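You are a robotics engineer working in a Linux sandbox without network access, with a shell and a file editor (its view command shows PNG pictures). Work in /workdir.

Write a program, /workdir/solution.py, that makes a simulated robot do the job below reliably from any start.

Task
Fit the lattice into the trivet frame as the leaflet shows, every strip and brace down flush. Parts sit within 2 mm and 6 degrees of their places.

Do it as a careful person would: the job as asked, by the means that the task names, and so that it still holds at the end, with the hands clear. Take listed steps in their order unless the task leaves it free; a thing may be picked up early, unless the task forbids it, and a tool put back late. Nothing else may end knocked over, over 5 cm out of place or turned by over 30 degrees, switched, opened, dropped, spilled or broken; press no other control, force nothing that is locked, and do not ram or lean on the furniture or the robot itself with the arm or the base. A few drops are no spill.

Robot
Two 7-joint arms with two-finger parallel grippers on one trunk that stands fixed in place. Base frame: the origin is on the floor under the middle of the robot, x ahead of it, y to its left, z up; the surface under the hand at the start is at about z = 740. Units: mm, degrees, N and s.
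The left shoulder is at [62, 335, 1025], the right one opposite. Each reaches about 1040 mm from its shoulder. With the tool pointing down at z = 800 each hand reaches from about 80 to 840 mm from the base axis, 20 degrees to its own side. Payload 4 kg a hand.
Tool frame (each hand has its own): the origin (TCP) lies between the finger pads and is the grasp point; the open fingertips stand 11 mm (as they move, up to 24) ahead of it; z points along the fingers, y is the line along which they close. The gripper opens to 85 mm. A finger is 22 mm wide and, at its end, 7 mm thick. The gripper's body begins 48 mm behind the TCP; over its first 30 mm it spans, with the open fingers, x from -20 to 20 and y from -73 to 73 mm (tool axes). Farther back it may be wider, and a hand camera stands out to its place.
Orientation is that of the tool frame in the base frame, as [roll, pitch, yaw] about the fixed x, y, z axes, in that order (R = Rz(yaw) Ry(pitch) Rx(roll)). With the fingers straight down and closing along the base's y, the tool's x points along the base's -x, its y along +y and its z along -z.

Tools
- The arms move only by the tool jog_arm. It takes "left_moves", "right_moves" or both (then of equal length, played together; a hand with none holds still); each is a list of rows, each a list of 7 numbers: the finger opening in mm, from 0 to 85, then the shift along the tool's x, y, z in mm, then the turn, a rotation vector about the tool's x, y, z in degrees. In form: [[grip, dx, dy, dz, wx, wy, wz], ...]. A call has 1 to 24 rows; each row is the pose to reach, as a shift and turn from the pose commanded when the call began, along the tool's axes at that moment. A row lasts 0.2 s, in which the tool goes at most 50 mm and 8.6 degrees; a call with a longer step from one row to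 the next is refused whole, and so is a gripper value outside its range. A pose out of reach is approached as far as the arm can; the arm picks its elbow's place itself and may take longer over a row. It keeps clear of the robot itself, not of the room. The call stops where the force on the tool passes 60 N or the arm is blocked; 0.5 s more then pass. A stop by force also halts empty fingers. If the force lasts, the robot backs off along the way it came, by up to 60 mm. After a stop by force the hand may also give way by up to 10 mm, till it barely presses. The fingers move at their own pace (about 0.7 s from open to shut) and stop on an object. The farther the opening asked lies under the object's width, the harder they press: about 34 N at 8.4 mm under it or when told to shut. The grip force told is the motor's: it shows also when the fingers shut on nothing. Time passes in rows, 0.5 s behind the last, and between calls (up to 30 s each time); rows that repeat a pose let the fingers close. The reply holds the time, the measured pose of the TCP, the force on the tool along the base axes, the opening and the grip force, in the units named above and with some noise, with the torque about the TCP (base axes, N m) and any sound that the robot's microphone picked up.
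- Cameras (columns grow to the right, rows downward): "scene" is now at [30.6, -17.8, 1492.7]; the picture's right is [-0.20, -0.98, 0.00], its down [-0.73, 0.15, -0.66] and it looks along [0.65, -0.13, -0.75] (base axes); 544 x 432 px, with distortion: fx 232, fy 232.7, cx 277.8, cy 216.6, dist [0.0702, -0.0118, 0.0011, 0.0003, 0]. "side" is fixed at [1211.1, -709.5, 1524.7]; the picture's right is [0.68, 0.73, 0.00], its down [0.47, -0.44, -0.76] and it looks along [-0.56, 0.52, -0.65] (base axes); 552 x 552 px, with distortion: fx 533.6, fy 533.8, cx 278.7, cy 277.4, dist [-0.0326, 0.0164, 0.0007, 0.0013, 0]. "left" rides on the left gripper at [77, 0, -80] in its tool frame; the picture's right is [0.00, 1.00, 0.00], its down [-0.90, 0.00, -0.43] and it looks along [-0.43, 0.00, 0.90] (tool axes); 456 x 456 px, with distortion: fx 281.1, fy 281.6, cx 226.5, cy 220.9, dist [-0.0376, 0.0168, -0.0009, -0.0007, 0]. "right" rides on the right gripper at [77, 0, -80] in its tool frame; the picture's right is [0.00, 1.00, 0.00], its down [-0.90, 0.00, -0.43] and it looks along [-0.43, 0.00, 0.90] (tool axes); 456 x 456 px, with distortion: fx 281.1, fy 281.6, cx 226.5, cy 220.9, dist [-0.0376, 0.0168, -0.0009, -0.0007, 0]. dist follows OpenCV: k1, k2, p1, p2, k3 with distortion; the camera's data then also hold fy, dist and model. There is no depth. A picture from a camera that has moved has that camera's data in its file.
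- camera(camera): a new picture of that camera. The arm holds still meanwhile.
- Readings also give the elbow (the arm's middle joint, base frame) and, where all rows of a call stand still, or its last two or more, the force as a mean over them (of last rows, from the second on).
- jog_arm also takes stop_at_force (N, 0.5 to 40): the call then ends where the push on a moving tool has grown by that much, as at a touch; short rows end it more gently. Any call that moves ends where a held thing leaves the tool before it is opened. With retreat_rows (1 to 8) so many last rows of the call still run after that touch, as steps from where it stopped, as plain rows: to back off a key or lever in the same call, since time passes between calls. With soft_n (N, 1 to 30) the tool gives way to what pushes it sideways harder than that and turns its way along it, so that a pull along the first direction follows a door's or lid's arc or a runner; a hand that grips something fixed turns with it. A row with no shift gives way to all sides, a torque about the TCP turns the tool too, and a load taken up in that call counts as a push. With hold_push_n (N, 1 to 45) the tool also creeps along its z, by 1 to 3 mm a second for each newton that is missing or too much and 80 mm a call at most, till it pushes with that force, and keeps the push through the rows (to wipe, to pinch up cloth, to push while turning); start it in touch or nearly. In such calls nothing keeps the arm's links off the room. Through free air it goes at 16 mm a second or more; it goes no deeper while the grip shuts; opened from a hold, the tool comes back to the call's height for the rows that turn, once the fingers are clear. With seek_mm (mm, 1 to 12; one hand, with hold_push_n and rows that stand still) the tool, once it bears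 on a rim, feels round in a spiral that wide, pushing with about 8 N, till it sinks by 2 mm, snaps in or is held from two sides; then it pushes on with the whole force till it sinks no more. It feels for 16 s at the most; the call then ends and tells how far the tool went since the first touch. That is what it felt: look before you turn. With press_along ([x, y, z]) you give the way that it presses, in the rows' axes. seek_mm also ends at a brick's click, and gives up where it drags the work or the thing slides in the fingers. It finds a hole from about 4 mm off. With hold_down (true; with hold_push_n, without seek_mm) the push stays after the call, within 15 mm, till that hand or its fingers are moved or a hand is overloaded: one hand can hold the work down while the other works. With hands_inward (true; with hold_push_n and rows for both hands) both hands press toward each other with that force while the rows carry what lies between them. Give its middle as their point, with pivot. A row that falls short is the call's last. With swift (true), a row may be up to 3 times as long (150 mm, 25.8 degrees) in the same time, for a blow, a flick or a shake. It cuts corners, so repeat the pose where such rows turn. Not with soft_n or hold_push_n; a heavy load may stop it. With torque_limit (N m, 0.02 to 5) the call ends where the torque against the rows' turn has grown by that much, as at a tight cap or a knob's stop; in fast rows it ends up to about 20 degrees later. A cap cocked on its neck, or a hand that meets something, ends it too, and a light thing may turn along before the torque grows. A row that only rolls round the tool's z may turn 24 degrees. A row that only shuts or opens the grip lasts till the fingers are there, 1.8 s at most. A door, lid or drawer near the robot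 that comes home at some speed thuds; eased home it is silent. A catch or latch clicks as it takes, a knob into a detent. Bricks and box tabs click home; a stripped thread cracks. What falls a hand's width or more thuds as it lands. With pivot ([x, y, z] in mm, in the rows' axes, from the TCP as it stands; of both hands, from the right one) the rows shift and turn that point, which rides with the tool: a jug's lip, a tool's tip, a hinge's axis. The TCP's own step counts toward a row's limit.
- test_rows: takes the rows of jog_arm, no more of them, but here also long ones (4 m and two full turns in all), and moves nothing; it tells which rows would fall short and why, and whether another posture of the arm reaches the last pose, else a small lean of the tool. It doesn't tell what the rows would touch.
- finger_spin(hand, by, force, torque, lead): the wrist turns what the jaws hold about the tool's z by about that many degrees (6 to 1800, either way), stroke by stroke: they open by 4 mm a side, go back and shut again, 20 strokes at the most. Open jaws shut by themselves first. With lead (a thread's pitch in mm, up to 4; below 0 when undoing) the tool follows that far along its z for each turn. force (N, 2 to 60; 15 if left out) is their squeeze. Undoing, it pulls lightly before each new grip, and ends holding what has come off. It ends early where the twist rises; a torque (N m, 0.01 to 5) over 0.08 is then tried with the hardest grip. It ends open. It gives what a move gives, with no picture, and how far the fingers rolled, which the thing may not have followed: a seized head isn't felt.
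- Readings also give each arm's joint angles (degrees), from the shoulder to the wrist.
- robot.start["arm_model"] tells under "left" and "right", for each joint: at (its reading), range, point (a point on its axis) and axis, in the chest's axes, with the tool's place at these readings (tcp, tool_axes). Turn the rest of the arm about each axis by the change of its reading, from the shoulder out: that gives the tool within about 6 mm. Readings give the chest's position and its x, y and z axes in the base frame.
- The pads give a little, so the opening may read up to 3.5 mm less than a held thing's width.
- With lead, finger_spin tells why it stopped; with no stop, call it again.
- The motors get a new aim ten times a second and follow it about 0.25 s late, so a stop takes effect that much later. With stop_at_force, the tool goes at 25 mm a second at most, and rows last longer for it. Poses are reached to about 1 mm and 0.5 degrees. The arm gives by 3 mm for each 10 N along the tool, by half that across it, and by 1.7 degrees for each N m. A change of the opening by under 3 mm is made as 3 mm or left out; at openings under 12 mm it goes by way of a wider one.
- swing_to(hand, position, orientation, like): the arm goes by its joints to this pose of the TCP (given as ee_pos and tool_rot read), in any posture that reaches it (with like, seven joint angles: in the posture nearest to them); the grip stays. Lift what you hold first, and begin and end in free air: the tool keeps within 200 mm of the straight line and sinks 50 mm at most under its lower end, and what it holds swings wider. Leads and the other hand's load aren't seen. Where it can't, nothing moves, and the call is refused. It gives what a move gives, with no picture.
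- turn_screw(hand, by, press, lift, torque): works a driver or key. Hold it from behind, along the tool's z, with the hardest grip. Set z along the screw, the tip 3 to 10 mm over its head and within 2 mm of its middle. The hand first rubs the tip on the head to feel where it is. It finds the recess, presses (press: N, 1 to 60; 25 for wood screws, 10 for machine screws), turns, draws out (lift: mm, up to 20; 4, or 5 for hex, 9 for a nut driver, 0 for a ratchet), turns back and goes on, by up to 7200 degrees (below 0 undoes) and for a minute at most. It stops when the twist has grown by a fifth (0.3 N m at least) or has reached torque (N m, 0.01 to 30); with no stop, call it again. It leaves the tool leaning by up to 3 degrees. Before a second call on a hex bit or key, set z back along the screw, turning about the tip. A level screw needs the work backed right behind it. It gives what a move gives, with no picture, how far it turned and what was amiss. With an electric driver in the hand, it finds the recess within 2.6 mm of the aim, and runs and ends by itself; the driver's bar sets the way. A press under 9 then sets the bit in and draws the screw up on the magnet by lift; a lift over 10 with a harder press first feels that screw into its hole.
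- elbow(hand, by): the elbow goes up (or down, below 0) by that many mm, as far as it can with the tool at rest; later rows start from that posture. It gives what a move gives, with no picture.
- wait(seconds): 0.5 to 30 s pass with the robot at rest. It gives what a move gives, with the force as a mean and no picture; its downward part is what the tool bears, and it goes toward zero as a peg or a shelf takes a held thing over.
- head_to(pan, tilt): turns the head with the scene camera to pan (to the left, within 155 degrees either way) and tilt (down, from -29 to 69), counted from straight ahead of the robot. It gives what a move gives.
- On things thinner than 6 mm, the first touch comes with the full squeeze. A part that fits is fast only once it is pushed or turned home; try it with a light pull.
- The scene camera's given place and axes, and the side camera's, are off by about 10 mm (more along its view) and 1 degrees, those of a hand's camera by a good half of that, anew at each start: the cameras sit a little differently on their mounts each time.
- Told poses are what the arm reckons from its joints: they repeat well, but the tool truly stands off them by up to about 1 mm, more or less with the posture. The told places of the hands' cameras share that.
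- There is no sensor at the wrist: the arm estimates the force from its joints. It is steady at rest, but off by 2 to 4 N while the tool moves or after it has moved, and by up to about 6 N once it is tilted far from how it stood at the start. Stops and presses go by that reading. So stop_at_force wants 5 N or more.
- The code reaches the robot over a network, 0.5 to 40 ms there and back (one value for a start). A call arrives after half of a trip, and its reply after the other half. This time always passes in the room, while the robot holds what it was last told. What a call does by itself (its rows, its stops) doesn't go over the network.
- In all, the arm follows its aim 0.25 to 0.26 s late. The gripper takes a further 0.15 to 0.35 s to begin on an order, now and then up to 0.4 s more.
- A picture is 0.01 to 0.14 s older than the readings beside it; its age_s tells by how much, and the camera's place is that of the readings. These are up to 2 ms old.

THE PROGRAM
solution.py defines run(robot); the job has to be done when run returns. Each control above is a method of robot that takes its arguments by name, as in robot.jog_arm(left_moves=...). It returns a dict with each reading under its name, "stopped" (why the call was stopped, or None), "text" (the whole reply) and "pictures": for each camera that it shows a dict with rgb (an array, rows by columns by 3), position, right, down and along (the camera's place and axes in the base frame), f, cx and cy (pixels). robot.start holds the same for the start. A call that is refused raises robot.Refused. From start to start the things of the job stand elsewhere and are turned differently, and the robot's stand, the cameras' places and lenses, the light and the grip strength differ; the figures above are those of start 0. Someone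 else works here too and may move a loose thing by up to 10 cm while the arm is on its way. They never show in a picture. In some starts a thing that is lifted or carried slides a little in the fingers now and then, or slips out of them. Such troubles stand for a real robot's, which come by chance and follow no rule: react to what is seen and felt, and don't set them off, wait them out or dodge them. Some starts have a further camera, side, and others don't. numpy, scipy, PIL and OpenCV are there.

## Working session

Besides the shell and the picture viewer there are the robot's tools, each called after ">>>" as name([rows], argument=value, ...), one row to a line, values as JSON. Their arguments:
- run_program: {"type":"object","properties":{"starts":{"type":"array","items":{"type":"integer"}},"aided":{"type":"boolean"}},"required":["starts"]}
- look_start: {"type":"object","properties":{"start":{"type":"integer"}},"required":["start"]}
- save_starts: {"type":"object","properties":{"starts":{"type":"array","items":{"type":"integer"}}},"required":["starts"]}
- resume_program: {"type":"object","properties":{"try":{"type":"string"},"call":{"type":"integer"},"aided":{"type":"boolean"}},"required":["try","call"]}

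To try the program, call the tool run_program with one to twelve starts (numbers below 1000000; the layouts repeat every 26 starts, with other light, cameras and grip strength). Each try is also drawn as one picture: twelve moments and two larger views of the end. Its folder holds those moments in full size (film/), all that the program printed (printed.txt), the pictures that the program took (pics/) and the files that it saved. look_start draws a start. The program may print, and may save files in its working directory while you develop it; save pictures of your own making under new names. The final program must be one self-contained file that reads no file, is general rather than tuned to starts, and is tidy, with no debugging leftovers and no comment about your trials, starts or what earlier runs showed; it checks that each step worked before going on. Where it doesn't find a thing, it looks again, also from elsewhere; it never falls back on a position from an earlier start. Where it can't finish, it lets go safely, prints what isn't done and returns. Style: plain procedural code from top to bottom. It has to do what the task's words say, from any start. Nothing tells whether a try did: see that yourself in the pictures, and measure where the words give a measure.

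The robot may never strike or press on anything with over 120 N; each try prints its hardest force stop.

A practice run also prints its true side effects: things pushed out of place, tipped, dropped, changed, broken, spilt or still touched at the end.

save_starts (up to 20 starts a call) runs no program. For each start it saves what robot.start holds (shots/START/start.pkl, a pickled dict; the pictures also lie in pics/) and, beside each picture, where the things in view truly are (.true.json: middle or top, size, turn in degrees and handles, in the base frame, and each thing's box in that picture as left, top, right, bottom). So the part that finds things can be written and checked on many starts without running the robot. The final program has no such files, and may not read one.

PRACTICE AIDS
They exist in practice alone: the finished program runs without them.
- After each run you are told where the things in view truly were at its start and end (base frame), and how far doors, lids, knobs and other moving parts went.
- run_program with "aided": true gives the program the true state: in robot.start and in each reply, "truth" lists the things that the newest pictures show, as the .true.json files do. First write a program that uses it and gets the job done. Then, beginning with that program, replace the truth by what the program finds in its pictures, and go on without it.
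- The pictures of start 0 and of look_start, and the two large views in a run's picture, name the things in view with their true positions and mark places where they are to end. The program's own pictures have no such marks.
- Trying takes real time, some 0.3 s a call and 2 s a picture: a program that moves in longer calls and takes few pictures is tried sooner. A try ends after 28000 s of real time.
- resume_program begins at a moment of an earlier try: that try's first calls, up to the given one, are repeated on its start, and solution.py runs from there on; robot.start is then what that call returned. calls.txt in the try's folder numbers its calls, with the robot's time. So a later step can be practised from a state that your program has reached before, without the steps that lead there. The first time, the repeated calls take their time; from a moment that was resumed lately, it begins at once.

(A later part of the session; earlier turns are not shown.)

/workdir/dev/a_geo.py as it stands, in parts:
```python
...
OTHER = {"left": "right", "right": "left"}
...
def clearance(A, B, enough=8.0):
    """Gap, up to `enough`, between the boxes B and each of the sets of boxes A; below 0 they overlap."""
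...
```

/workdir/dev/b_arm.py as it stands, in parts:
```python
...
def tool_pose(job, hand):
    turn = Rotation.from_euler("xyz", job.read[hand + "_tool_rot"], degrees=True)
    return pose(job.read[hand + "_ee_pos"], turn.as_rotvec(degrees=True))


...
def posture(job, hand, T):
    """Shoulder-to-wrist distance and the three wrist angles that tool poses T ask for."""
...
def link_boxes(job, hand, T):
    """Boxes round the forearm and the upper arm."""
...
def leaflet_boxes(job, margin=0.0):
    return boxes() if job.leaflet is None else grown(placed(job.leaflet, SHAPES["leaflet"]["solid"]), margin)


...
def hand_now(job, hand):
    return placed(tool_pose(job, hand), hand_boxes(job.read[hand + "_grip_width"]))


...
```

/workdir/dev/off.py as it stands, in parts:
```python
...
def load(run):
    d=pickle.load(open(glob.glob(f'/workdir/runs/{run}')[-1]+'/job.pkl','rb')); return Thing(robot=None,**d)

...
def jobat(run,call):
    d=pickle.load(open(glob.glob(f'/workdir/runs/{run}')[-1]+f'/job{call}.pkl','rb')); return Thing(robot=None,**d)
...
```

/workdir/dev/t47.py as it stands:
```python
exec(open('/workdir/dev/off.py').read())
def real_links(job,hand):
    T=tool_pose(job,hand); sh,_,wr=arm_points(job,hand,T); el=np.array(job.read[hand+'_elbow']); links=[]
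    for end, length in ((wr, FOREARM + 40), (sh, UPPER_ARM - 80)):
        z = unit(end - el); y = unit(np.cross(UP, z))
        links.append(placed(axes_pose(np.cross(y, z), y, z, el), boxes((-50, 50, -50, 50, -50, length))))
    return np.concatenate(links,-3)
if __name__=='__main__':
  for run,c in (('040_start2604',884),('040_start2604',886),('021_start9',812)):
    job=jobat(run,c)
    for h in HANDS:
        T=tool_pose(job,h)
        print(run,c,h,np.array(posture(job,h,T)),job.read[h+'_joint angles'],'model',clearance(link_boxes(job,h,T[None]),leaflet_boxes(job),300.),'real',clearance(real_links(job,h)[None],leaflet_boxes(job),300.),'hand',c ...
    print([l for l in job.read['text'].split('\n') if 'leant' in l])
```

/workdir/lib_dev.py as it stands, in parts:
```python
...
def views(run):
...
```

```bash
cd /workdir && export OMP_NUM_THREADS=1 && cat > dev/t48.py <<'E'
__name__='x'; exec(open('/workdir/dev/t47.py').read())
rows=[]
for d in sorted(glob.glob(f'/workdir/runs/{sys.argv[1]}*/views.pkl')):
    run=d.split('/')[-2]
    job=jobat(run,max(int(f.split('job')[-1][:-4]) for f in glob.glob(f'runs/{run}/job*.pkl')))
    f=open(d,'rb'); n=0
    while True:
        try: p=pickle.load(f)
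        except EOFError: break
        job.read=p['state']; h=p['hand']; T=tool_pose(job,h)
        rows.append((float(clearance(real_links(job,h)[None],leaflet_boxes(job),300.)[0]),float(clearance(link_boxes(job,h,T[None]),leaflet_boxes(job),300.)[0]),float(clearance(hand_now(job,h)[None],leaflet_boxes(job),300.)[0]),
          float(clearance(np.vstack([real_links(job,h),hand_now(job,h)])[None],np.vstack([real_links(job,OTHER[h]),hand_now(job,OTHER[h])]),300.)[0]),run,n,p['tag'],np.array(posture(job,h,T)).round())); n+=1
R=np.array([r[:4] for r in rows]); print(len(R)); print(np.percentile(R,[0,0.1,0.5,1,5,25,50,75],axis=0).T.round())
for r in sorted(rows,key=lambda r:r[0])[:8]: print(np.round(r[:4]),*r[4:])
for r in sorted(rows,key=lambda r:r[3])[:8]: print(np.round(r[:4]),*r[4:])
E
python3 dev/t48.py 040
```

```text
2310
[[ 11.  46.  49.  55.  80. 119. 149. 178.]
 [ 24.  39.  45.  56.  79. 116. 148. 176.]
 [ 24.  27.  32.  34.  45.  97. 136. 182.]
 [ 12.  21.  24.  26.  30.  39. 248. 300.]]
[ 11.  24.  44. 214.] 040_start2604 166 last_look<pick_up [652. -94.  48. 106.]
[39. 63. 74. 36.] 040_start2615 161 sight_over<insert [711. -51.  80.  97.]
[ 46.  43. 175.  51.] 040_start2615 80 sight_over<insert [717. -21. 102.  55.]
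[ 46.  44. 174.  44.] 040_start2615 82 sight_over<insert [717. -21. 102.  56.]
[ 46.  44. 174.  56.] 040_start2615 84 check_seated<insert [717. -21. 102.  56.]
[ 47.  45. 171.  51.] 040_start2608 89 sight_over<insert [714. -21. 101.  55.]
[ 47.  67. 147.  69.] 040_start2616 124 hand_over<advance [657. -77.  74.  -7.]
[ 48.  46. 172.  44.] 040_start2608 91 sight_over<insert [713. -21. 100.  56.]
[ 81.  92. 206.  12.] 040_start2615 164 check_seated<insert [715. -20. 104. -15.]
[63. 78. 63. 12.] 040_start2615 163 check_seated<insert [713. -51.  85.  97.]
[150. 152. 105.  21.] 040_start2620 117 hand_over<advance [519.  44.  58. -38.]
[190. 190. 175.  21.] 040_start2620 118 hand_over<advance [682. -11.  63. -28.]
[230. 215. 101.  21.] 040_start2608 79 hand_over<advance [540.  -7.  47.  34.]
[ 90.  90. 192.  21.] 040_start2608 80 hand_over<advance [646. -54.  72.  25.]
[107. 105. 183.  22.] 040_start2613 157 check_seated<insert [690.  20.  79.  36.]
[94. 94. 42. 22.] 040_start2613 158 check_seated<insert [501. -79.  44. 139.]
```

```bash
cd /workdir && ls dev | head -100 && wc -l dev/[a-h]_*.py && cat dev/b_arm.py
```

```text
a_geo.py
b_arm.py
c_vis.py
c_vis2.py
d_scan.py
dbg.py
dims.py
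e_plan.py
ed.py
f_act.py
final.py
g0.py
g_run.py
m1.py
mk.sh
mock.py
off.py
picks.py
presses.py
pv.py
res.sh
sumry.py
t1.py
t10.py
t11.py
t12.py
t13.py
t14.py
t15.py
t16.py
t17.py
t18.py
t19.py
t2.py
t20.py
t21.py
t22.py
t23.py
t24.py
t25.py
t26.py
t27.py
t28.py
t29.py
t3.py
t30.py
t31.py
t32.py
t33.py
t34.py
t35.py
t4.py
t40.py
t41.py
t42.py
t43.py
t44.py
t45.py
t46.py
t47.py
t48.py
t5.py
t6.py
t7.py
t8.py
t9.py
undef.py
x1.py
x2.py
x21.py
x22.py
x23.py
x24.py
x25.py
x3.py
x30.py
x4.py
x5.py
x6.py
xr.py
   277 dev/a_geo.py
   301 dev/b_arm.py
   316 dev/c_vis.py
   244 dev/c_vis2.py
   227 dev/d_scan.py
   321 dev/e_plan.py
   484 dev/f_act.py
   172 dev/g_run.py
  2342 total


# ---------------------------------------------------------------- the hands and arms

UPPER_ARM, FOREARM, WRIST = 420.8, 314.4, 309.5
LONGEST = 724.0            # the farthest that the wrist is taken from the shoulder
SWIVEL = np.radians(20.0)  # how far the elbow is swung out
HAND_BODY = boxes((-22, 22, -48, 48, -98, -48), (-46, 46, -46, 46, -WRIST - 40, -88),
                  (40, 85, -48, 48, -205, -160), (40, 108, -25, 25, -125, -81))


def fingertip(opening):
    """How far the fingertips stand ahead of the TCP."""
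    return np.sqrt(57.5 ** 2 - (opening / 2 - 5.6) ** 2) - 33.1


def finger_boxes(opening):
    h, tip = opening / 2, fingertip(opening)
    spans = [(-22, 22, -h - 33, h + 33, -98, -56)]
    for s in (-1, 1):
        spans += [(-11, 11, s * h, s * (h + 7.5), tip - 38, tip),
                  (-14, 14, s * (h + 1), s * (h + 15), tip - 52, tip - 17),
                  (-20, 20, s * (h + 1), s * (h + 33), tip - 72, tip - 42)]
    return boxes(*spans)


def hand_boxes(opening):
    return np.vstack([finger_boxes(opening), HAND_BODY])


def tool_pose(job, hand):
    turn = Rotation.from_euler("xyz", job.read[hand + "_tool_rot"], degrees=True)
    return pose(job.read[hand + "_ee_pos"], turn.as_rotvec(degrees=True))


def arm_points(job, hand, T):
    """Shoulder, elbow and wrist for tool poses T, with the elbow up and swung out a little."""
    shoulder = job.shoulder[hand]
    wrist = T[..., :3, 3] - WRIST * T[..., :3, 2]
    span = np.minimum(norm(wrist - shoulder, axis=-1, keepdims=True), UPPER_ARM + FOREARM - 0.5)
    along = unit(wrist - shoulder)
    left = unit(np.cross(UP, along))
    bend = np.cos(SWIVEL) * np.cross(along, left) + SIDE[hand] * np.sin(SWIVEL) * left
    foot = (UPPER_ARM ** 2 - FOREARM ** 2 + span ** 2) / (2 * span)
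    return shoulder, shoulder + foot * along + np.sqrt(np.maximum(UPPER_ARM ** 2 - foot ** 2, 0)) * bend, wrist


def posture(job, hand, T):
    """Shoulder-to-wrist distance and the three wrist angles that tool poses T ask for."""
    shoulder, elbow, wrist = arm_points(job, hand, T)
    forearm, z = unit(wrist - elbow), T[..., :3, 2]
    elbow_axis = unit(np.cross(elbow - shoulder, forearm))
    wrist_axis = unit(np.cross(forearm, z))
    roll = np.arctan2(dot(np.cross(elbow_axis, wrist_axis), forearm), dot(elbow_axis, wrist_axis))
    bend = np.arccos(np.clip(dot(forearm, z), -1, 1))
    twist = np.arctan2(dot(wrist_axis, -T[..., :3, 0]), dot(wrist_axis, -T[..., :3, 1]))
    return norm(wrist - shoulder, axis=-1), np.degrees(roll), np.degrees(bend), np.degrees(twist)


def room_in_joints(job, hand, T, most_twist=152.0):
    """How far the arm stays from its limits and its stretched postures; below 0 T is not to be used."""
    span, roll, bend, twist = posture(job, hand, T)
    return np.min([LONGEST - span, (span - 330) / 3, 110 - np.abs(roll), bend - 20, 108 - bend, most_twist - np.abs(twist)], 0)


def link_boxes(job, hand, T):
    """Boxes round the forearm and the upper arm."""
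    shoulder, elbow, wrist = arm_points(job, hand, T)
    links = []
    for end, length in ((wrist, FOREARM + 40), (shoulder, UPPER_ARM - 80)):
        z = unit(end - elbow)
        y = unit(np.cross(UP, z))
        links.append(placed(axes_pose(np.cross(y, z), y, z, elbow), boxes((-50, 50, -50, 50, -50, length))))
    return np.concatenate(links, -3)


def arm_boxes(job, hand, T, opening):
    """Boxes round the hand, the arm and what the hand holds, for an array of tool poses."""
    carried = hand_boxes(opening)
    if job.held[hand]:
        carried = np.vstack([carried, part_box(job.held[hand])])
    return np.concatenate([placed(T, carried), link_boxes(job, hand, T)], -3)


def part_box(part):
    return placed(part.pose, boxes(np.outer(HALF[part.kind], (-1, 1))))


def fixed_things(job):
    """Boxes of the boards, the frame and what sits in it."""
    B = [boxes()] + [placed(board.pose, SHAPES[board.kind]["solid"]) for board in job.boards]
    if job.frame is not None:
        B.append(placed(job.frame, work_shape(job)["solid"]))
    return np.vstack(B)


def flat_things(job):
    """Boxes of the bench and of the boards without their rails."""
    plates = [placed(board.pose, SHAPES[board.kind]["solid"][:1]) for board in job.boards]
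    return np.vstack([boxes((-500, 1500, -1500, 1500, 0, job.bench))] + plates)


def loose_things(job, but=None):
    return np.vstack([boxes()] + [part_box(part) for part in job.loose if part is not but])


def leaflet_boxes(job, margin=0.0):
    return boxes() if job.leaflet is None else grown(placed(job.leaflet, SHAPES["leaflet"]["solid"]), margin)


def surroundings(job, but=None):
    """Boxes of all that the hands must not touch, leaving out the part `but`."""
    return np.vstack([flat_things(job)[:1], leaflet_boxes(job, 12), fixed_things(job), loose_things(job, but)])


def hand_now(job, hand):
    return placed(tool_pose(job, hand), hand_boxes(job.read[hand + "_grip_width"]))


def arm_now(job, hand):
    return arm_boxes(job, hand, tool_pose(job, hand), job.read[hand + "_grip_width"])


# ---------------------------------------------------------------- moving

class Trouble(Exception):
    """A step did not work out; the text says which."""


def take_readings(job, reply):
    job.read.update({name: value for name, value in reply.items() if name != "pictures"})


def jog(job, hand, poses, **options):
    """Leads the tool through the poses, one row each. Returns why it was stopped, if it was."""
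    poses = list(poses)
    while poses:
        some, poses = poses[:24], poses[24:]
        rows = [[float(job.opening[hand])] + row for row in offset(job.aim[hand], np.array(some)).tolist()]
        try:
            reply = job.robot.jog_arm(**{hand + "_moves": rows}, **options)
        except job.robot.Refused as refusal:
            raise Trouble(f"the {hand} arm refused a move: {refusal}")
        take_readings(job, reply)
        stopped = reply["stopped"]
        job.aim[hand] = tool_pose(job, hand) if stopped else some[-1]
        for holder in HANDS:
            empty = job.read[holder + "_grip_width"] < job.opening[holder] + 1.3
            if job.held[holder] and (empty or holder == hand and "left the tool" in (stopped or "")):
                job.held[holder], job.last_seen = None, job.aim[holder][:3, 3]
                raise Trouble(f"a part slipped out of the {holder} hand")
        if stopped:
            log("STOP", stopped)
            return stopped
    return None


def correct_aim(job, hand):
    """Draws the reckoned aim toward the readings; for a tool that is free and at rest."""
    miss = offset(job.aim[hand], tool_pose(job, hand))
    far = norm(miss[:3]) > 2 or norm(miss[3:]) > 0.8
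    job.aim[hand] = nudged(job.aim[hand], miss * (1.0 if far else 0.3))


def line(A, B, step=30.0, turn=6.0):
    """Poses from just after A to B, at most `step` and `turn` apart."""
    way = offset(A, B)
    count = int(max(norm(way[:3]) / step, norm(way[3:]) / turn)) + 1
    return list(nudged(A, np.outer(np.arange(1, count + 1) / count, way)))


def slide(job, hand, goal, step=30.0, **options):
    """Straight move to `goal` that ends at rest."""
    return jog(job, hand, line(job.aim[hand], goal, step) + [goal], **options)


def set_opening(job, hand, opening):
    job.opening[hand] = opening
    jog(job, hand, [job.aim[hand]] * 2)
    return job.read[hand + "_grip_width"]


def from_stance(stance):
    """Tool poses from rows of x, y, z, lean (a level rotation vector) and heading."""
    none = np.zeros(stance.shape[:-1] + (1,))
    lean = pose(stance[..., :3], np.concatenate([stance[..., 3:5], none], -1))
    return lean @ pose(turn=np.concatenate([none, none, stance[..., 5:]], -1)) @ pose(turn=(180, 0, 0))


def to_stance(T):
    lean = unit(np.cross(-UP, T[:3, 2])) * np.degrees(np.arccos(np.clip(-T[2, 2], -1, 1)))
    x = pose(turn=-lean)[:3, :3] @ T[:3, 0]
    return np.r_[T[:3, 3], lean[:2], np.degrees(np.arctan2(x[1], x[0]))]


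def route(stances):
    """Tool poses, a row's length apart, along straight legs between stances."""
    legs = []
    for a, b in zip(stances, stances[1:]):
        count = int(max(norm(b[:3] - a[:3]) / 32, norm(b[3:] - a[3:]) / 7)) + 1
        legs.append(a + np.outer(np.arange(1, count + 1) / count, b - a))
    return from_stance(np.vstack(legs))


def plan_route(job, hand, goal):
    """The shortest found way to `goal` that keeps within the joints' ranges and clear of everything."""
    start = job.aim[hand]
    ends = np.array([start, goal])
    opening = max(job.opening[hand], job.read[hand + "_grip_width"])
    things = np.vstack([surroundings(job), grown(arm_now(job, OTHER[hand]), 12)])
    least_gap = min(10.0, clearance(arm_boxes(job, hand, ends, opening), things, 12.0).min() - 1)
    least_room = min(0.0, room_in_joints(job, hand, ends, 360).min()) - 4
    wound = SIDE[hand] * job.read[hand + "_joint angles"][6]
    a, b = to_stance(start), to_stance(goal)
    headings = b[5] + 360 * np.array([-1, 0, 1])
    choices = []
    for heading in headings[np.abs(headings - a[5]) < 380]:
        end = np.r_[b[:5], heading]
        choices.append([a, end])
        for trial in range(150):
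            detour = np.r_[job.random.normal(0, (70, 70, 60)), 0, 0, 0] * (0.3 + trial / 100) + (0, 0, 30, 0, 0, 0)
            shares = ((0.5,), (0.15, 0.85), (0.0, 1.0))[trial % 3]
            vias = [a + share * (end - a) + detour for share in shares]
            for via in vias:
                via[3:5] *= job.random.choice((1.0, 0.5, 0.0))
            choices.append([a, *vias, end])
    choices.sort(key=lambda stances: norm(np.diff(stances, axis=0) * (1, 1, 1, 3, 3, 2), axis=1).sum())
    for stances in choices:
        poses = route(stances)
        twist = np.unwrap(np.r_[wound, posture(job, hand, poses)[3]], period=360)[1:]
        if abs(twist[-1]) > 175 or np.abs(twist).max() > max(165, abs(twist[0]) + 3):
            continue
        if room_in_joints(job, hand, poses, 360).min() < least_room:
            continue
        if clearance(arm_boxes(job, hand, poses, opening), things, 12.0).min() >= least_gap:
            return poses
    return None


def lift_elbow(job, hand):
    """Raises the elbow where it has sagged, so that the upper arm stays clear of the leaflet."""
    sag = arm_points(job, hand, tool_pose(job, hand))[1][2] - job.read[hand + "_elbow"][2]
    if sag > 14:
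        before = tool_pose(job, hand), job.read[hand + "_elbow"][2], job.read["clock"]; log("  elbow", hand, round(sag))
        try:
            take_readings(job, job.robot.elbow(hand=hand, by=float(sag)))
        except job.robot.Refused as refusal:
            print(f"The {hand} elbow stays as it is: {refusal}")
        log("    rose", round(job.read[hand + "_elbow"][2] - before[1]), offset(before[0], tool_pose(job, hand)), round(job.read["clock"] - before[2], 1), job.read["stopped"])


def follow(job, hand, poses):
    """Goes along a route through free air; near the leaflet in short stretches, minding the elbow."""
    near = clearance(link_boxes(job, hand, poses), leaflet_boxes(job), 150.0).min() < 150
    for stretch in np.array_split(poses, (len(poses) - 1) // (6 if near else 23) + 1):
        stopped = jog(job, hand, list(stretch) + [stretch[-1]])
        miss = offset(stretch[-1], tool_pose(job, hand))
        if stopped or norm(miss[:3]) > 6 or norm(miss[3:]) > 3:
            job.aim[hand] = tool_pose(job, hand)
            raise Trouble(f"the {hand} hand did not arrive: {stopped}")
        lift_elbow(job, hand)
    correct_aim(job, hand)


def effort(job, hand, T):
    """A rough measure, in mm, of the way from where the hand is to each of the poses T."""
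    here = tool_pose(job, hand)
    twist = posture(job, hand, T)[3] - SIDE[hand] * job.read[hand + "_joint angles"][6]
    return norm(T[..., :3, 3] - here[:3, 3], axis=-1) + 200 * norm(T[..., :3, 2] - here[:3, 2], axis=-1) + 2 * np.abs(twist)


def park(job, hand):
    """Takes a hand out to its own side, where it is in nobody's way."""
    if SIDE[hand] * job.read[hand + "_ee_pos"][1] > 510 and job.read[hand + "_ee_pos"][2] > 940:
        return
    T = from_stance(grid([520], [SIDE[hand] * 540], [960], [0], [0], np.arange(-180, 180, 20)))
    T = T[room_in_joints(job, hand, T, 110) > 0]
    for goal in T[np.argsort(effort(job, hand, T))[:6:2]]:
        poses = plan_route(job, hand, goal)
        if poses is not None:
            return follow(job, hand, poses)
    raise Trouble(f"no clear way to the side for the {hand} hand")


def make_room(job, hand, poses):
    """Parks the other hand if it is near where `hand` is to work."""
    if clearance(arm_boxes(job, hand, np.array(poses), job.opening[hand]), arm_now(job, OTHER[hand]), 40.0).min() < 35:
        park(job, OTHER[hand])


def travel(job, hand, goal):
    poses = plan_route(job, hand, goal)
    if poses is None and not job.held[OTHER[hand]]:
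        park(job, OTHER[hand])
        poses = plan_route(job, hand, goal)
    if poses is None:
        park(job, hand)
        poses = plan_route(job, hand, goal)
    if poses is None:
        raise Trouble(f"no clear way for the {hand} hand")
    follow(job, hand, poses)
```

```bash
cd /workdir && cat dev/e_plan.py
```

```text
# ---------------------------------------------------------------- choosing grips

SPARE = 12.0  # how much wider than a part the fingers open
BACK = 60.0   # from how far the hand comes straight at a part
NEVER = np.inf
FRAME_AIR = boxes((-103, 103, -103, 103, 0, 80))
RELEASE_HEIGHTS = {"bearer": (0,), "cross": (0,), "brace": (0, 8, 10)}


def grip_pose(down, closing, tip, lean, width):
    """Tool pose with the fingertips' middle at `tip`, leaning from `down` about the closing direction."""
    return axes_pose(np.cross(closing, down), closing, down, tip) @ pose(turn=(0, lean, 0)) @ pose((0, 0, -fingertip(width)))


def build_grips(kind):
    """The ways to hold a part: tool poses in its own axes, the width between the fingers, and a cost.

    A way names the part's axes along which the fingers point and close. A depth of 99 means as deep as the part is.
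    """
    half, axes = HALF[kind], np.eye(3)
    if kind == "brace":
        ways = [(2, 1, 0.0, (0, 3, 8, 13), (0, 6, 12, 20, 30, 42), (11, 7, 5)),
                (1, 2, 1.0, (0, 8, 16, 21, 26), (0, 7, 14, 22), (99, 3)),
                (1, 2, 2.0, (16, 21, 26), (22, 30, 38), (6, 4)),
                (0, 1, 3.0, (0,), (0, 15, 30), (16,)),
                (2, 0, 8.0, (0, 6), (0, 12, 24, 36), (14, 9))]
    else:
        ways = [(2, 1, 0.0, (0, 23, 62), (0, 6, 12, 20, 30, 42), (11, 7)),
                (1, 2, 1.0, (0, 23, 62), (0, 7, 14, 22), (99, 3))]
    pad, rows = np.linspace(-10, 10, 11), []
    for down, closing, base, shifts, leans, depths in ways:
        third = 3 - down - closing
        shifts, leans = (np.union1d(values, np.negative(values)) for values in (shifts, leans))
        for side, flip, shift, lean, depth in grid((1, -1), (1, -1), shifts, leans, depths):
            deepest = 2 * half[down] - 0.4 - 11 * abs(np.sin(np.radians(lean)))
            reach = depth if down == 1 and depth < 50 else min(depth, deepest)
            tip = side * (half[down] - reach) * axes[down] + shift * axes[third]
            T = grip_pose(-side * axes[down], flip * axes[closing], tip, lean, 2 * half[closing])
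            edge = tip + np.outer(pad, T[:3, 0])
            on_part = (np.abs(edge[:, third]) < half[third] - 2) & (side * edge[:, down] < half[down] - 2.5)
            hold = 1.0 if third == 1 else on_part.mean()
            cost = base + (abs(lean) / 14) ** 1.5 + 2 * abs(shift) / half[0] + 2.5 * depths.index(depth) + 3 * (1 - hold)
            if hold > 0.3:
                rows.append((T, 2 * half[closing], cost, depth > 50, closing == 1))
    return Thing(**dict(zip(("poses", "width", "cost", "to_floor", "by_faces"), map(np.array, zip(*rows)))))


GRIPS = {kind: build_grips(kind) for kind in HALF}


def backed(T, distance):
    return T @ pose((0, 0, -distance))


def free_space(job, hand, T, openings, things):
    """The gap, up to 4 mm, between the things and the empty hand at each tool pose with its opening."""
    gaps = np.zeros(len(T))
    openings = np.broadcast_to(openings, len(T))
    for opening in np.unique(openings):
        some = openings == opening
        arm = np.concatenate([placed(T[some], hand_boxes(opening)), link_boxes(job, hand, T[some])], 1)
        gaps[some] = clearance(arm, things, 4.0)
    return gaps


def reach_cost(job, hand, T, slack=0.0):
    """What it costs to stand at the tool poses T and a little above them; NEVER where the arm can't."""
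    room = np.minimum(room_in_joints(job, hand, T), room_in_joints(job, hand, raised(T, 45)) + 3)
    return np.where((room > -3 * slack) & (T[..., 2, 2] < -0.55), np.maximum(0, 1 - room / 15), NEVER)


def pick_costs(job, hand, part):
    """For each grip: the cost of picking a loose part up with it, the tool pose in the part's axes, the spare opening."""
    grips, things = GRIPS[part.kind], surroundings(job, part)
    best = Thing(cost=np.full(len(grips.cost), NEVER), poses=grips.poses.copy(), spare=np.full(len(grips.cost), SPARE))
    tips = pose(np.outer(fingertip(grips.width), UP))
    for roll, spare in [(0, SPARE), (0, 7)] + [(way * roll, SPARE) for roll in (5, 10, 17, 24) for way in (1, -1)]:
        poses = grips.poses @ tips @ pose(turn=(roll, 0, 0)) @ inv(tips)
        T = part.pose @ poses
        cost = grips.cost + reach_cost(job, hand, T) + 4 * (1 + T[:, 2, 2]) + (SPARE - spare) / 4 + abs(roll) * 0.7
        cost += 6 * np.array([job.misses.count(way) for way in zip(grips.width, grips.to_floor)])
        cost[(cost >= best.cost) | (abs(roll) > 10 * (grips.width < 20)) & ~grips.by_faces] = NEVER
        for back, extra, least, wanted in ((0, 0, -0.7, -0.7), (2.5, spare, 0.8, 3.4), (25, spare, 2.0, 2.0)):
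            some = np.isfinite(cost)
            gaps = free_space(job, hand, backed(T[some], back), grips.width[some] + extra, things)
            cost[some] += np.where(gaps < least, NEVER, 2 * np.maximum(0, wanted - gaps))
        better = cost < best.cost
        best.cost[better], best.poses[better], best.spare[better] = cost[better], poses[better], spare
    return best


def seats_of(slots):
    """Each slot, with each pose in the frame that fills it."""
    turns = [(0, 0, 0), (0, 0, 180), (180, 0, 0), (0, 180, 0)]
    return [(slot, slot.pose @ pose(turn=turn)) for slot in slots for turn in turns[:4 if slot.kind == "brace" else 2]]


def seat_costs(job, hand, kind, poses, slots, slack=0.0):
    """Cost of putting a part in with each of the tool poses (rows, in the part's axes) at each seat (columns),
    and the height at which it has to be let go, so that the fingers stay clear of the lattice."""
    T = job.frame @ np.array([seat for _, seat in seats_of(slots)]) @ poses[:, None]
    cost = reach_cost(job, hand, T, slack) + 8 * (1 + T[..., 2, 2])
    cost[np.abs(poses[:, 1, 1]) < 0.9] = NEVER
    height, things = np.full(cost.shape, NEVER), surroundings(job)
    for level in RELEASE_HEIGHTS[kind] + (11.5,) * (kind == "brace" and slack > 0):
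        some = np.isfinite(cost) & np.isinf(height)
        free = free_space(job, hand, raised(T[some], level), 2 * HALF[kind][1] + 8, things) > 0.9 - slack
        height[some] = np.where(free, level, NEVER)
    return cost + height / 2, height


def placing_costs(job, kind, slots):
    """For each hand, the cost of putting a part into one of the slots with each of the grips."""
    grips = GRIPS[kind]
    return {hand: 2 * grips.cost + seat_costs(job, hand, kind, grips.poses, slots)[0].min(1) for hand in HANDS}


def taking_costs(kind, giver, grip, width, placing):
    """Cost of each grip for the other hand, when it takes over a part that `giver` holds with `grip`.

    If the other hand can't put the part in, it takes it so that it can be stood on the bench.
    """
    grips = GRIPS[kind]
    cost = placing[OTHER[giver]].copy()
    if width > 10:
        cost = np.minimum(cost, np.where(grips.by_faces & (np.abs(grips.poses[:, 2, 2]) > 0.9), grips.cost + 25, NEVER))
    B = np.vstack([placed(grip, hand_boxes(width + extra)) for extra in (0, SPARE - 4)])
    for own_width in np.unique(grips.width):
        some = np.isfinite(cost) & (grips.width == own_width)
        gaps = clearance(placed(grips.poses[some], hand_boxes(own_width + SPARE)), B, 8.0)
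        cost[some] += np.where(gaps < 2.5, NEVER, (8 - gaps) / 2)
    return cost


def on_frame(job, part):
    return clearance(part_box(part)[None], placed(job.frame, FRAME_AIR))[0] < -3


def plan_fetch(job, slots, parts, extra_costs=0.0):
    """The best way to pick up one of the parts for one of the slots; None if there is none.

    It goes straight in if it can, else by way of the other hand, else by way of a free spot on the bench.
    """
    kind = slots[0].kind
    grips, placing = GRIPS[kind], placing_costs(job, kind, slots)
    picks = [(part, hand, pick_costs(job, hand, part)) for part in parts for hand in HANDS]
    for (_, _, pick), extra in zip(picks, np.repeat(np.broadcast_to(extra_costs, len(parts)), len(HANDS))):
        pick.cost += extra
    picks.sort(key=lambda entry: entry[2].cost.min())
    plans, passing = [], {}

    def note(part, hand, pick, grip, onward):
        plans.append(Thing(cost=pick.cost[grip] + onward, part=part, hand=hand, grip=grip,
                           pose=pick.poses[grip], spare=pick.spare[grip]))

    for part, hand, pick in picks:
        grip = (pick.cost + placing[hand]).argmin()
        note(part, hand, pick, grip, placing[hand][grip])
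        note(part, hand, pick, pick.cost.argmin(), 50 - 20 * grips.by_faces[pick.cost.argmin()])
    for part, hand, pick in picks:
        for grip in np.argsort(pick.cost)[:60]:
            if pick.cost[grip] + 12 >= min(plan.cost for plan in plans):
                break
            if (hand, grip) not in passing:
                passing[hand, grip] = taking_costs(kind, hand, grips.poses[grip], grips.width[grip], placing).min()
            note(part, hand, pick, grip, 12 + passing[hand, grip])
    return min((plan for plan in plans if np.isfinite(plan.cost)), key=lambda plan: plan.cost, default=None)


def plan_touch(job, points, things):
    """Cost, hand and tool pose for the shut fingertips to bear on the first of the points and go on to the others."""
    T = np.array([grip_pose(-UP, pose(turn=turn * UP)[:3, 0], points[0], lean, 0) @ pose((11 * np.sign(lean), 0, 0))
                  for turn, lean in grid(np.arange(0, 360, 15), np.arange(-48, 49, 8))])
    plans = []
    for hand in HANDS:
        cost = 20 * (1 + T[:, 2, 2]) + effort(job, hand, T) / 1000
        for point in points:
            there = pose(point - points[0]) @ T
            cost += reach_cost(job, hand, there)
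            some = np.isfinite(cost)
            cost[some] += np.where(free_space(job, hand, raised(there[some], 2), 0.0, things) < 1.2, NEVER, 0)
        plans.append((cost.min(), hand, T[cost.argmin()]))
    return min(plans, key=lambda plan: plan[0])


def best_place(job, kind, poses, costs):
    """Index of the pose, out of some with the given costs, from which a part would be fetched most easily."""
    slots = [slot for slot in job.slots if slot.kind == kind and not slot.filled]
    parts = [Thing(kind=kind, pose=P, index=i) for i, P in enumerate(poses)]
    plan = plan_fetch(job, slots[:4], parts, costs) if slots and parts else None
    return plan.part.index if plan else 0


def extent(part, direction):
    """How far a part reaches from its middle in a direction."""
    return np.min(HALF[part.kind] / np.maximum(np.abs(direction @ part.pose[:3, :3]), 1e-3))


def plan_nudge(job, part):
    """Hand, tool pose and two shifts for drawing a part over the bench to where it is easy to take."""
    things, box = surroundings(job), grown(part_box(part), -1.5)
    vias, ends = job.random.normal(0, 1, (2, 1500, 3)) * job.random.uniform(20, 140, (1500, 1)) * (1, 1, 0)
    ends += vias
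    ways = np.concatenate([np.linspace(0, vias, 9), np.linspace(vias, ends, 9)[1:]])
    gaps = clearance(placed(pose(ways.reshape(-1, 3)), box), things[1:]).reshape(len(ways), -1)
    room = clearance(placed(pose(ends), box), np.vstack([things[1:], placed(job.frame, FRAME_AIR), clutter_boxes(job)]), 28.0)
    above = from_stance(np.c_[part.pose[:3, 3] + ends + 25 * UP, np.zeros((len(ends), 3))])
    span = np.min([posture(job, hand, above)[0] for hand in HANDS], 0)
    cost = (norm(vias, axis=1) + norm(ends - vias, axis=1)) / 50 - room / 5 + np.maximum(0, span - LONGEST + 20) / 6
    cost += 30 * (gaps.min(0) < min(1.0, gaps[0, 0] - 0.5)) + 3 * (gaps[3:].min(0) < 5) + 30 * (norm(ends, axis=1) < 25)
    top = part.pose[:3, 3] + UP * extent(part, UP)
    plans = []
    for i in np.argsort(cost)[:200]:
        if len(plans) < 30 and all(norm(ends[i] - ends[other]) > 22 for other, _, _ in plans):
            rear = top - unit(vias[i]) * np.clip(extent(part, unit(vias[i])) - 7, 0, 40)
            worth, hand, T = plan_touch(job, rear + ways[::4, i], things)
            plans += [(i, hand, T)] * bool(np.isfinite(worth))
    if not plans:
        raise Trouble(f"no hand can get at a {part.kind}")
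    some = [i for i, _, _ in plans]
    i, hand, T = plans[best_place(job, part.kind, pose(ends[some]) @ part.pose, cost[some])]
    return hand, T, (vias[i], ends[i])


def clutter_boxes(job):
    return placed(pose(job.clutter), boxes((-8, 8, -8, 8, 0, 50)))[:, 0]


def plan_rest(job, hand):
    """Poses, the best first, for the held part on free spots of the bench, where it is easy to pick up again."""
    part = job.held[hand]
    up = -part.pose[2, :3]
    axis = 1 + np.abs(up[1:]).argmax()
    roll = 90 * np.round(np.degrees(np.arctan2(up[1], up[2])) / 90)
    spots = grid(np.arange(440, 830, 25), job.frame[1, 3] + np.arange(-525, 526, 25),
                 [job.bench + HALF[part.kind][axis]], [0], [0], np.arange(0, 360, 30))
    P = pose(spots[:, :3], spots[:, 3:]) @ pose(turn=(roll, 0, 0))
    T = P @ inv(part.pose)
    cost = reach_cost(job, hand, T) + effort(job, hand, T) / 300 + np.maximum(0, np.abs(spots[:, 1]) - 330) / 50
    order = np.argsort(cost + 3 * job.random.random(len(cost)))[:np.isfinite(cost).sum()]
    things = np.vstack([surroundings(job)[1:], placed(pose(-job.dragged) @ job.frame, FRAME_AIR), clutter_boxes(job)])
    order = order[clearance(placed(P[order], boxes(np.outer(HALF[part.kind], (-1, 1)))), things, 30.0) > 28][:300]
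    order = order[free_space(job, hand, raised(T[order], 8), 85.0, surroundings(job)) > 3][:40]
    return np.roll(P[order], -best_place(job, part.kind, P[order], cost[order]), 0)[:12]


def plan_meeting(job, giver, costs):
    """The giver's tool pose and the taker's grip for a hand-over, out of the grips with the given costs."""
    part, taker = job.held[giver], OTHER[giver]
    grips = GRIPS[part.kind]
    places = grid((560, 620, 680), np.arange(-200, 201, 50), job.bench + np.array([130, 180, 240]))
    turns = Rotation.from_quat(job.random.normal(size=(5000, 4))).as_rotvec(degrees=True)
    P = pose(places[job.random.integers(len(places), size=len(turns))], turns)
    room = np.minimum(*[room_in_joints(job, giver, backed(P @ inv(part.pose), back)) for back in (0, BACK)])
    P, room = P[room > 8], room[room > 8]
    A = P @ inv(part.pose)
    over_frame = np.abs(apply(inv(job.frame), P[:, :3, 3])[:, :2]).max(1) < 130
    options = []
    for grip in np.argsort(costs)[:min(6, np.isfinite(costs).sum())]:
        B = P @ grips.poses[grip]
        both = np.min([room] + [room_in_joints(job, taker, backed(B, back)) for back in (0, BACK)], 0)
        cost = costs[grip] + over_frame + P[:, 2, 3] / 100 - np.minimum(both, 30) / 6
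        cost += (effort(job, giver, A) + effort(job, taker, B)) / 500
        options += [(cost[i], A[i], B[i], grip) for i in np.argsort(cost + 99 * (both < 8))[:25] if both[i] > 8]
    things = surroundings(job)
    for _, A, B, grip in sorted(options, key=lambda option: option[0]):
        giving = arm_boxes(job, giver, np.array([A, backed(A, BACK)]), 85.0)
        taking = arm_boxes(job, taker, np.array([B, backed(B, BACK)]), 85.0)
        elbows = clearance(link_boxes(job, giver, A[None]), link_boxes(job, taker, B), 60.0)[0]
        if min(clearance(giving, things, 45.0).min(), clearance(taking, things, 45.0).min()) > 40 and elbows > 50:
            return A, grip
    raise Trouble("no place was found for a hand-over")


def plan_drag(job, goal):
    """Cost, hand and tool pose (in the frame's axes) for sliding the frame to `goal` by its rim."""
    grips = np.array([pose(turn=90 * quarter * UP) @ grip_pose(-UP, np.array([flip, 0, 0]), (96, along, RIM - 12), lean, 14)
                      for quarter, flip, along, lean in grid(range(4), (1, -1), (0, -23, 23, -69, 69), (0, -12, 12, -24, 24))])
    lever = np.cross(grips[:, :3, 3], unit(offset(job.frame, goal)[:3]))[:, 2]
    cost = np.abs(lever) / 30 + np.abs(grips[:, :2, 3]).min(1) / 100 + 20 * (1 + grips[:, 2, 2])
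    lies, plans = job.frame, []
    for hand in HANDS:
        total = cost + effort(job, hand, lies @ grips) / 1000
        for job.frame in (goal, lies):
            total = total + reach_cost(job, hand, job.frame @ grips)
            some = np.isfinite(total)
            total[some] += np.where(free_space(job, hand, job.frame @ grips[some], 14 + SPARE, surroundings(job)) < 1.5, NEVER, 0)
        plans.append((total.min(), hand, grips[total.argmin()]))
    return min(plans, key=lambda plan: plan[0])


def frame_way_clear(job, goal):
    """Whether the frame can slide straight to `goal` with room to spare."""
    outside = [part_box(part) for part in job.loose if not on_frame(job, part)]
    things = np.vstack([flat_things(job)[1:], leaflet_boxes(job, 10)] + outside)
    gaps = clearance(placed(np.array([job.frame] + line(job.frame, goal, 15)), FRAME_AIR), things, 12.0)
    return gaps.min() > min(8, gaps[0] - 1)


def plan_frame_place(job):
    """Where the frame has to lie for the hands to reach all its open slots; None if it can stay."""
    shifts = grid(np.arange(-220, 121, 10), np.arange(-100, 101, 20), [0])
    frames = pose(shifts) @ job.frame
    cost = norm(shifts, axis=1) / 60 + 3 * shifts.any(1)
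    for slot in job.slots:
        if not slot.filled:
            grips = GRIPS[slot.kind]
            usable = grips.by_faces & (grips.cost < 3) & (grips.poses[:, 2, 2] < 0)
            if slot.kind == "cross":
                usable &= np.abs(np.abs((grips.poses @ (0, 0, fingertip(6), 1))[:, 0]) - 23) < 1
            T = frames[:, None] @ slot.pose @ grips.poses[usable]
            supply = sum(part.pose[1, 3] for part in job.loose if part.kind == slot.kind)
            cost += np.min([(2 * grips.cost[usable] + 2 * reach_cost(job, hand, T)).min(1) + 4 * (SIDE[hand] * supply < 0)
                            for hand in HANDS] + [np.full(len(cost), 100)], 0)
    for i in np.argsort(cost):
        if not shifts[i].any():
            return None
        if frame_way_clear(job, frames[i]) and np.isfinite(plan_drag(job, frames[i])[0]):
            return frames[i]
```

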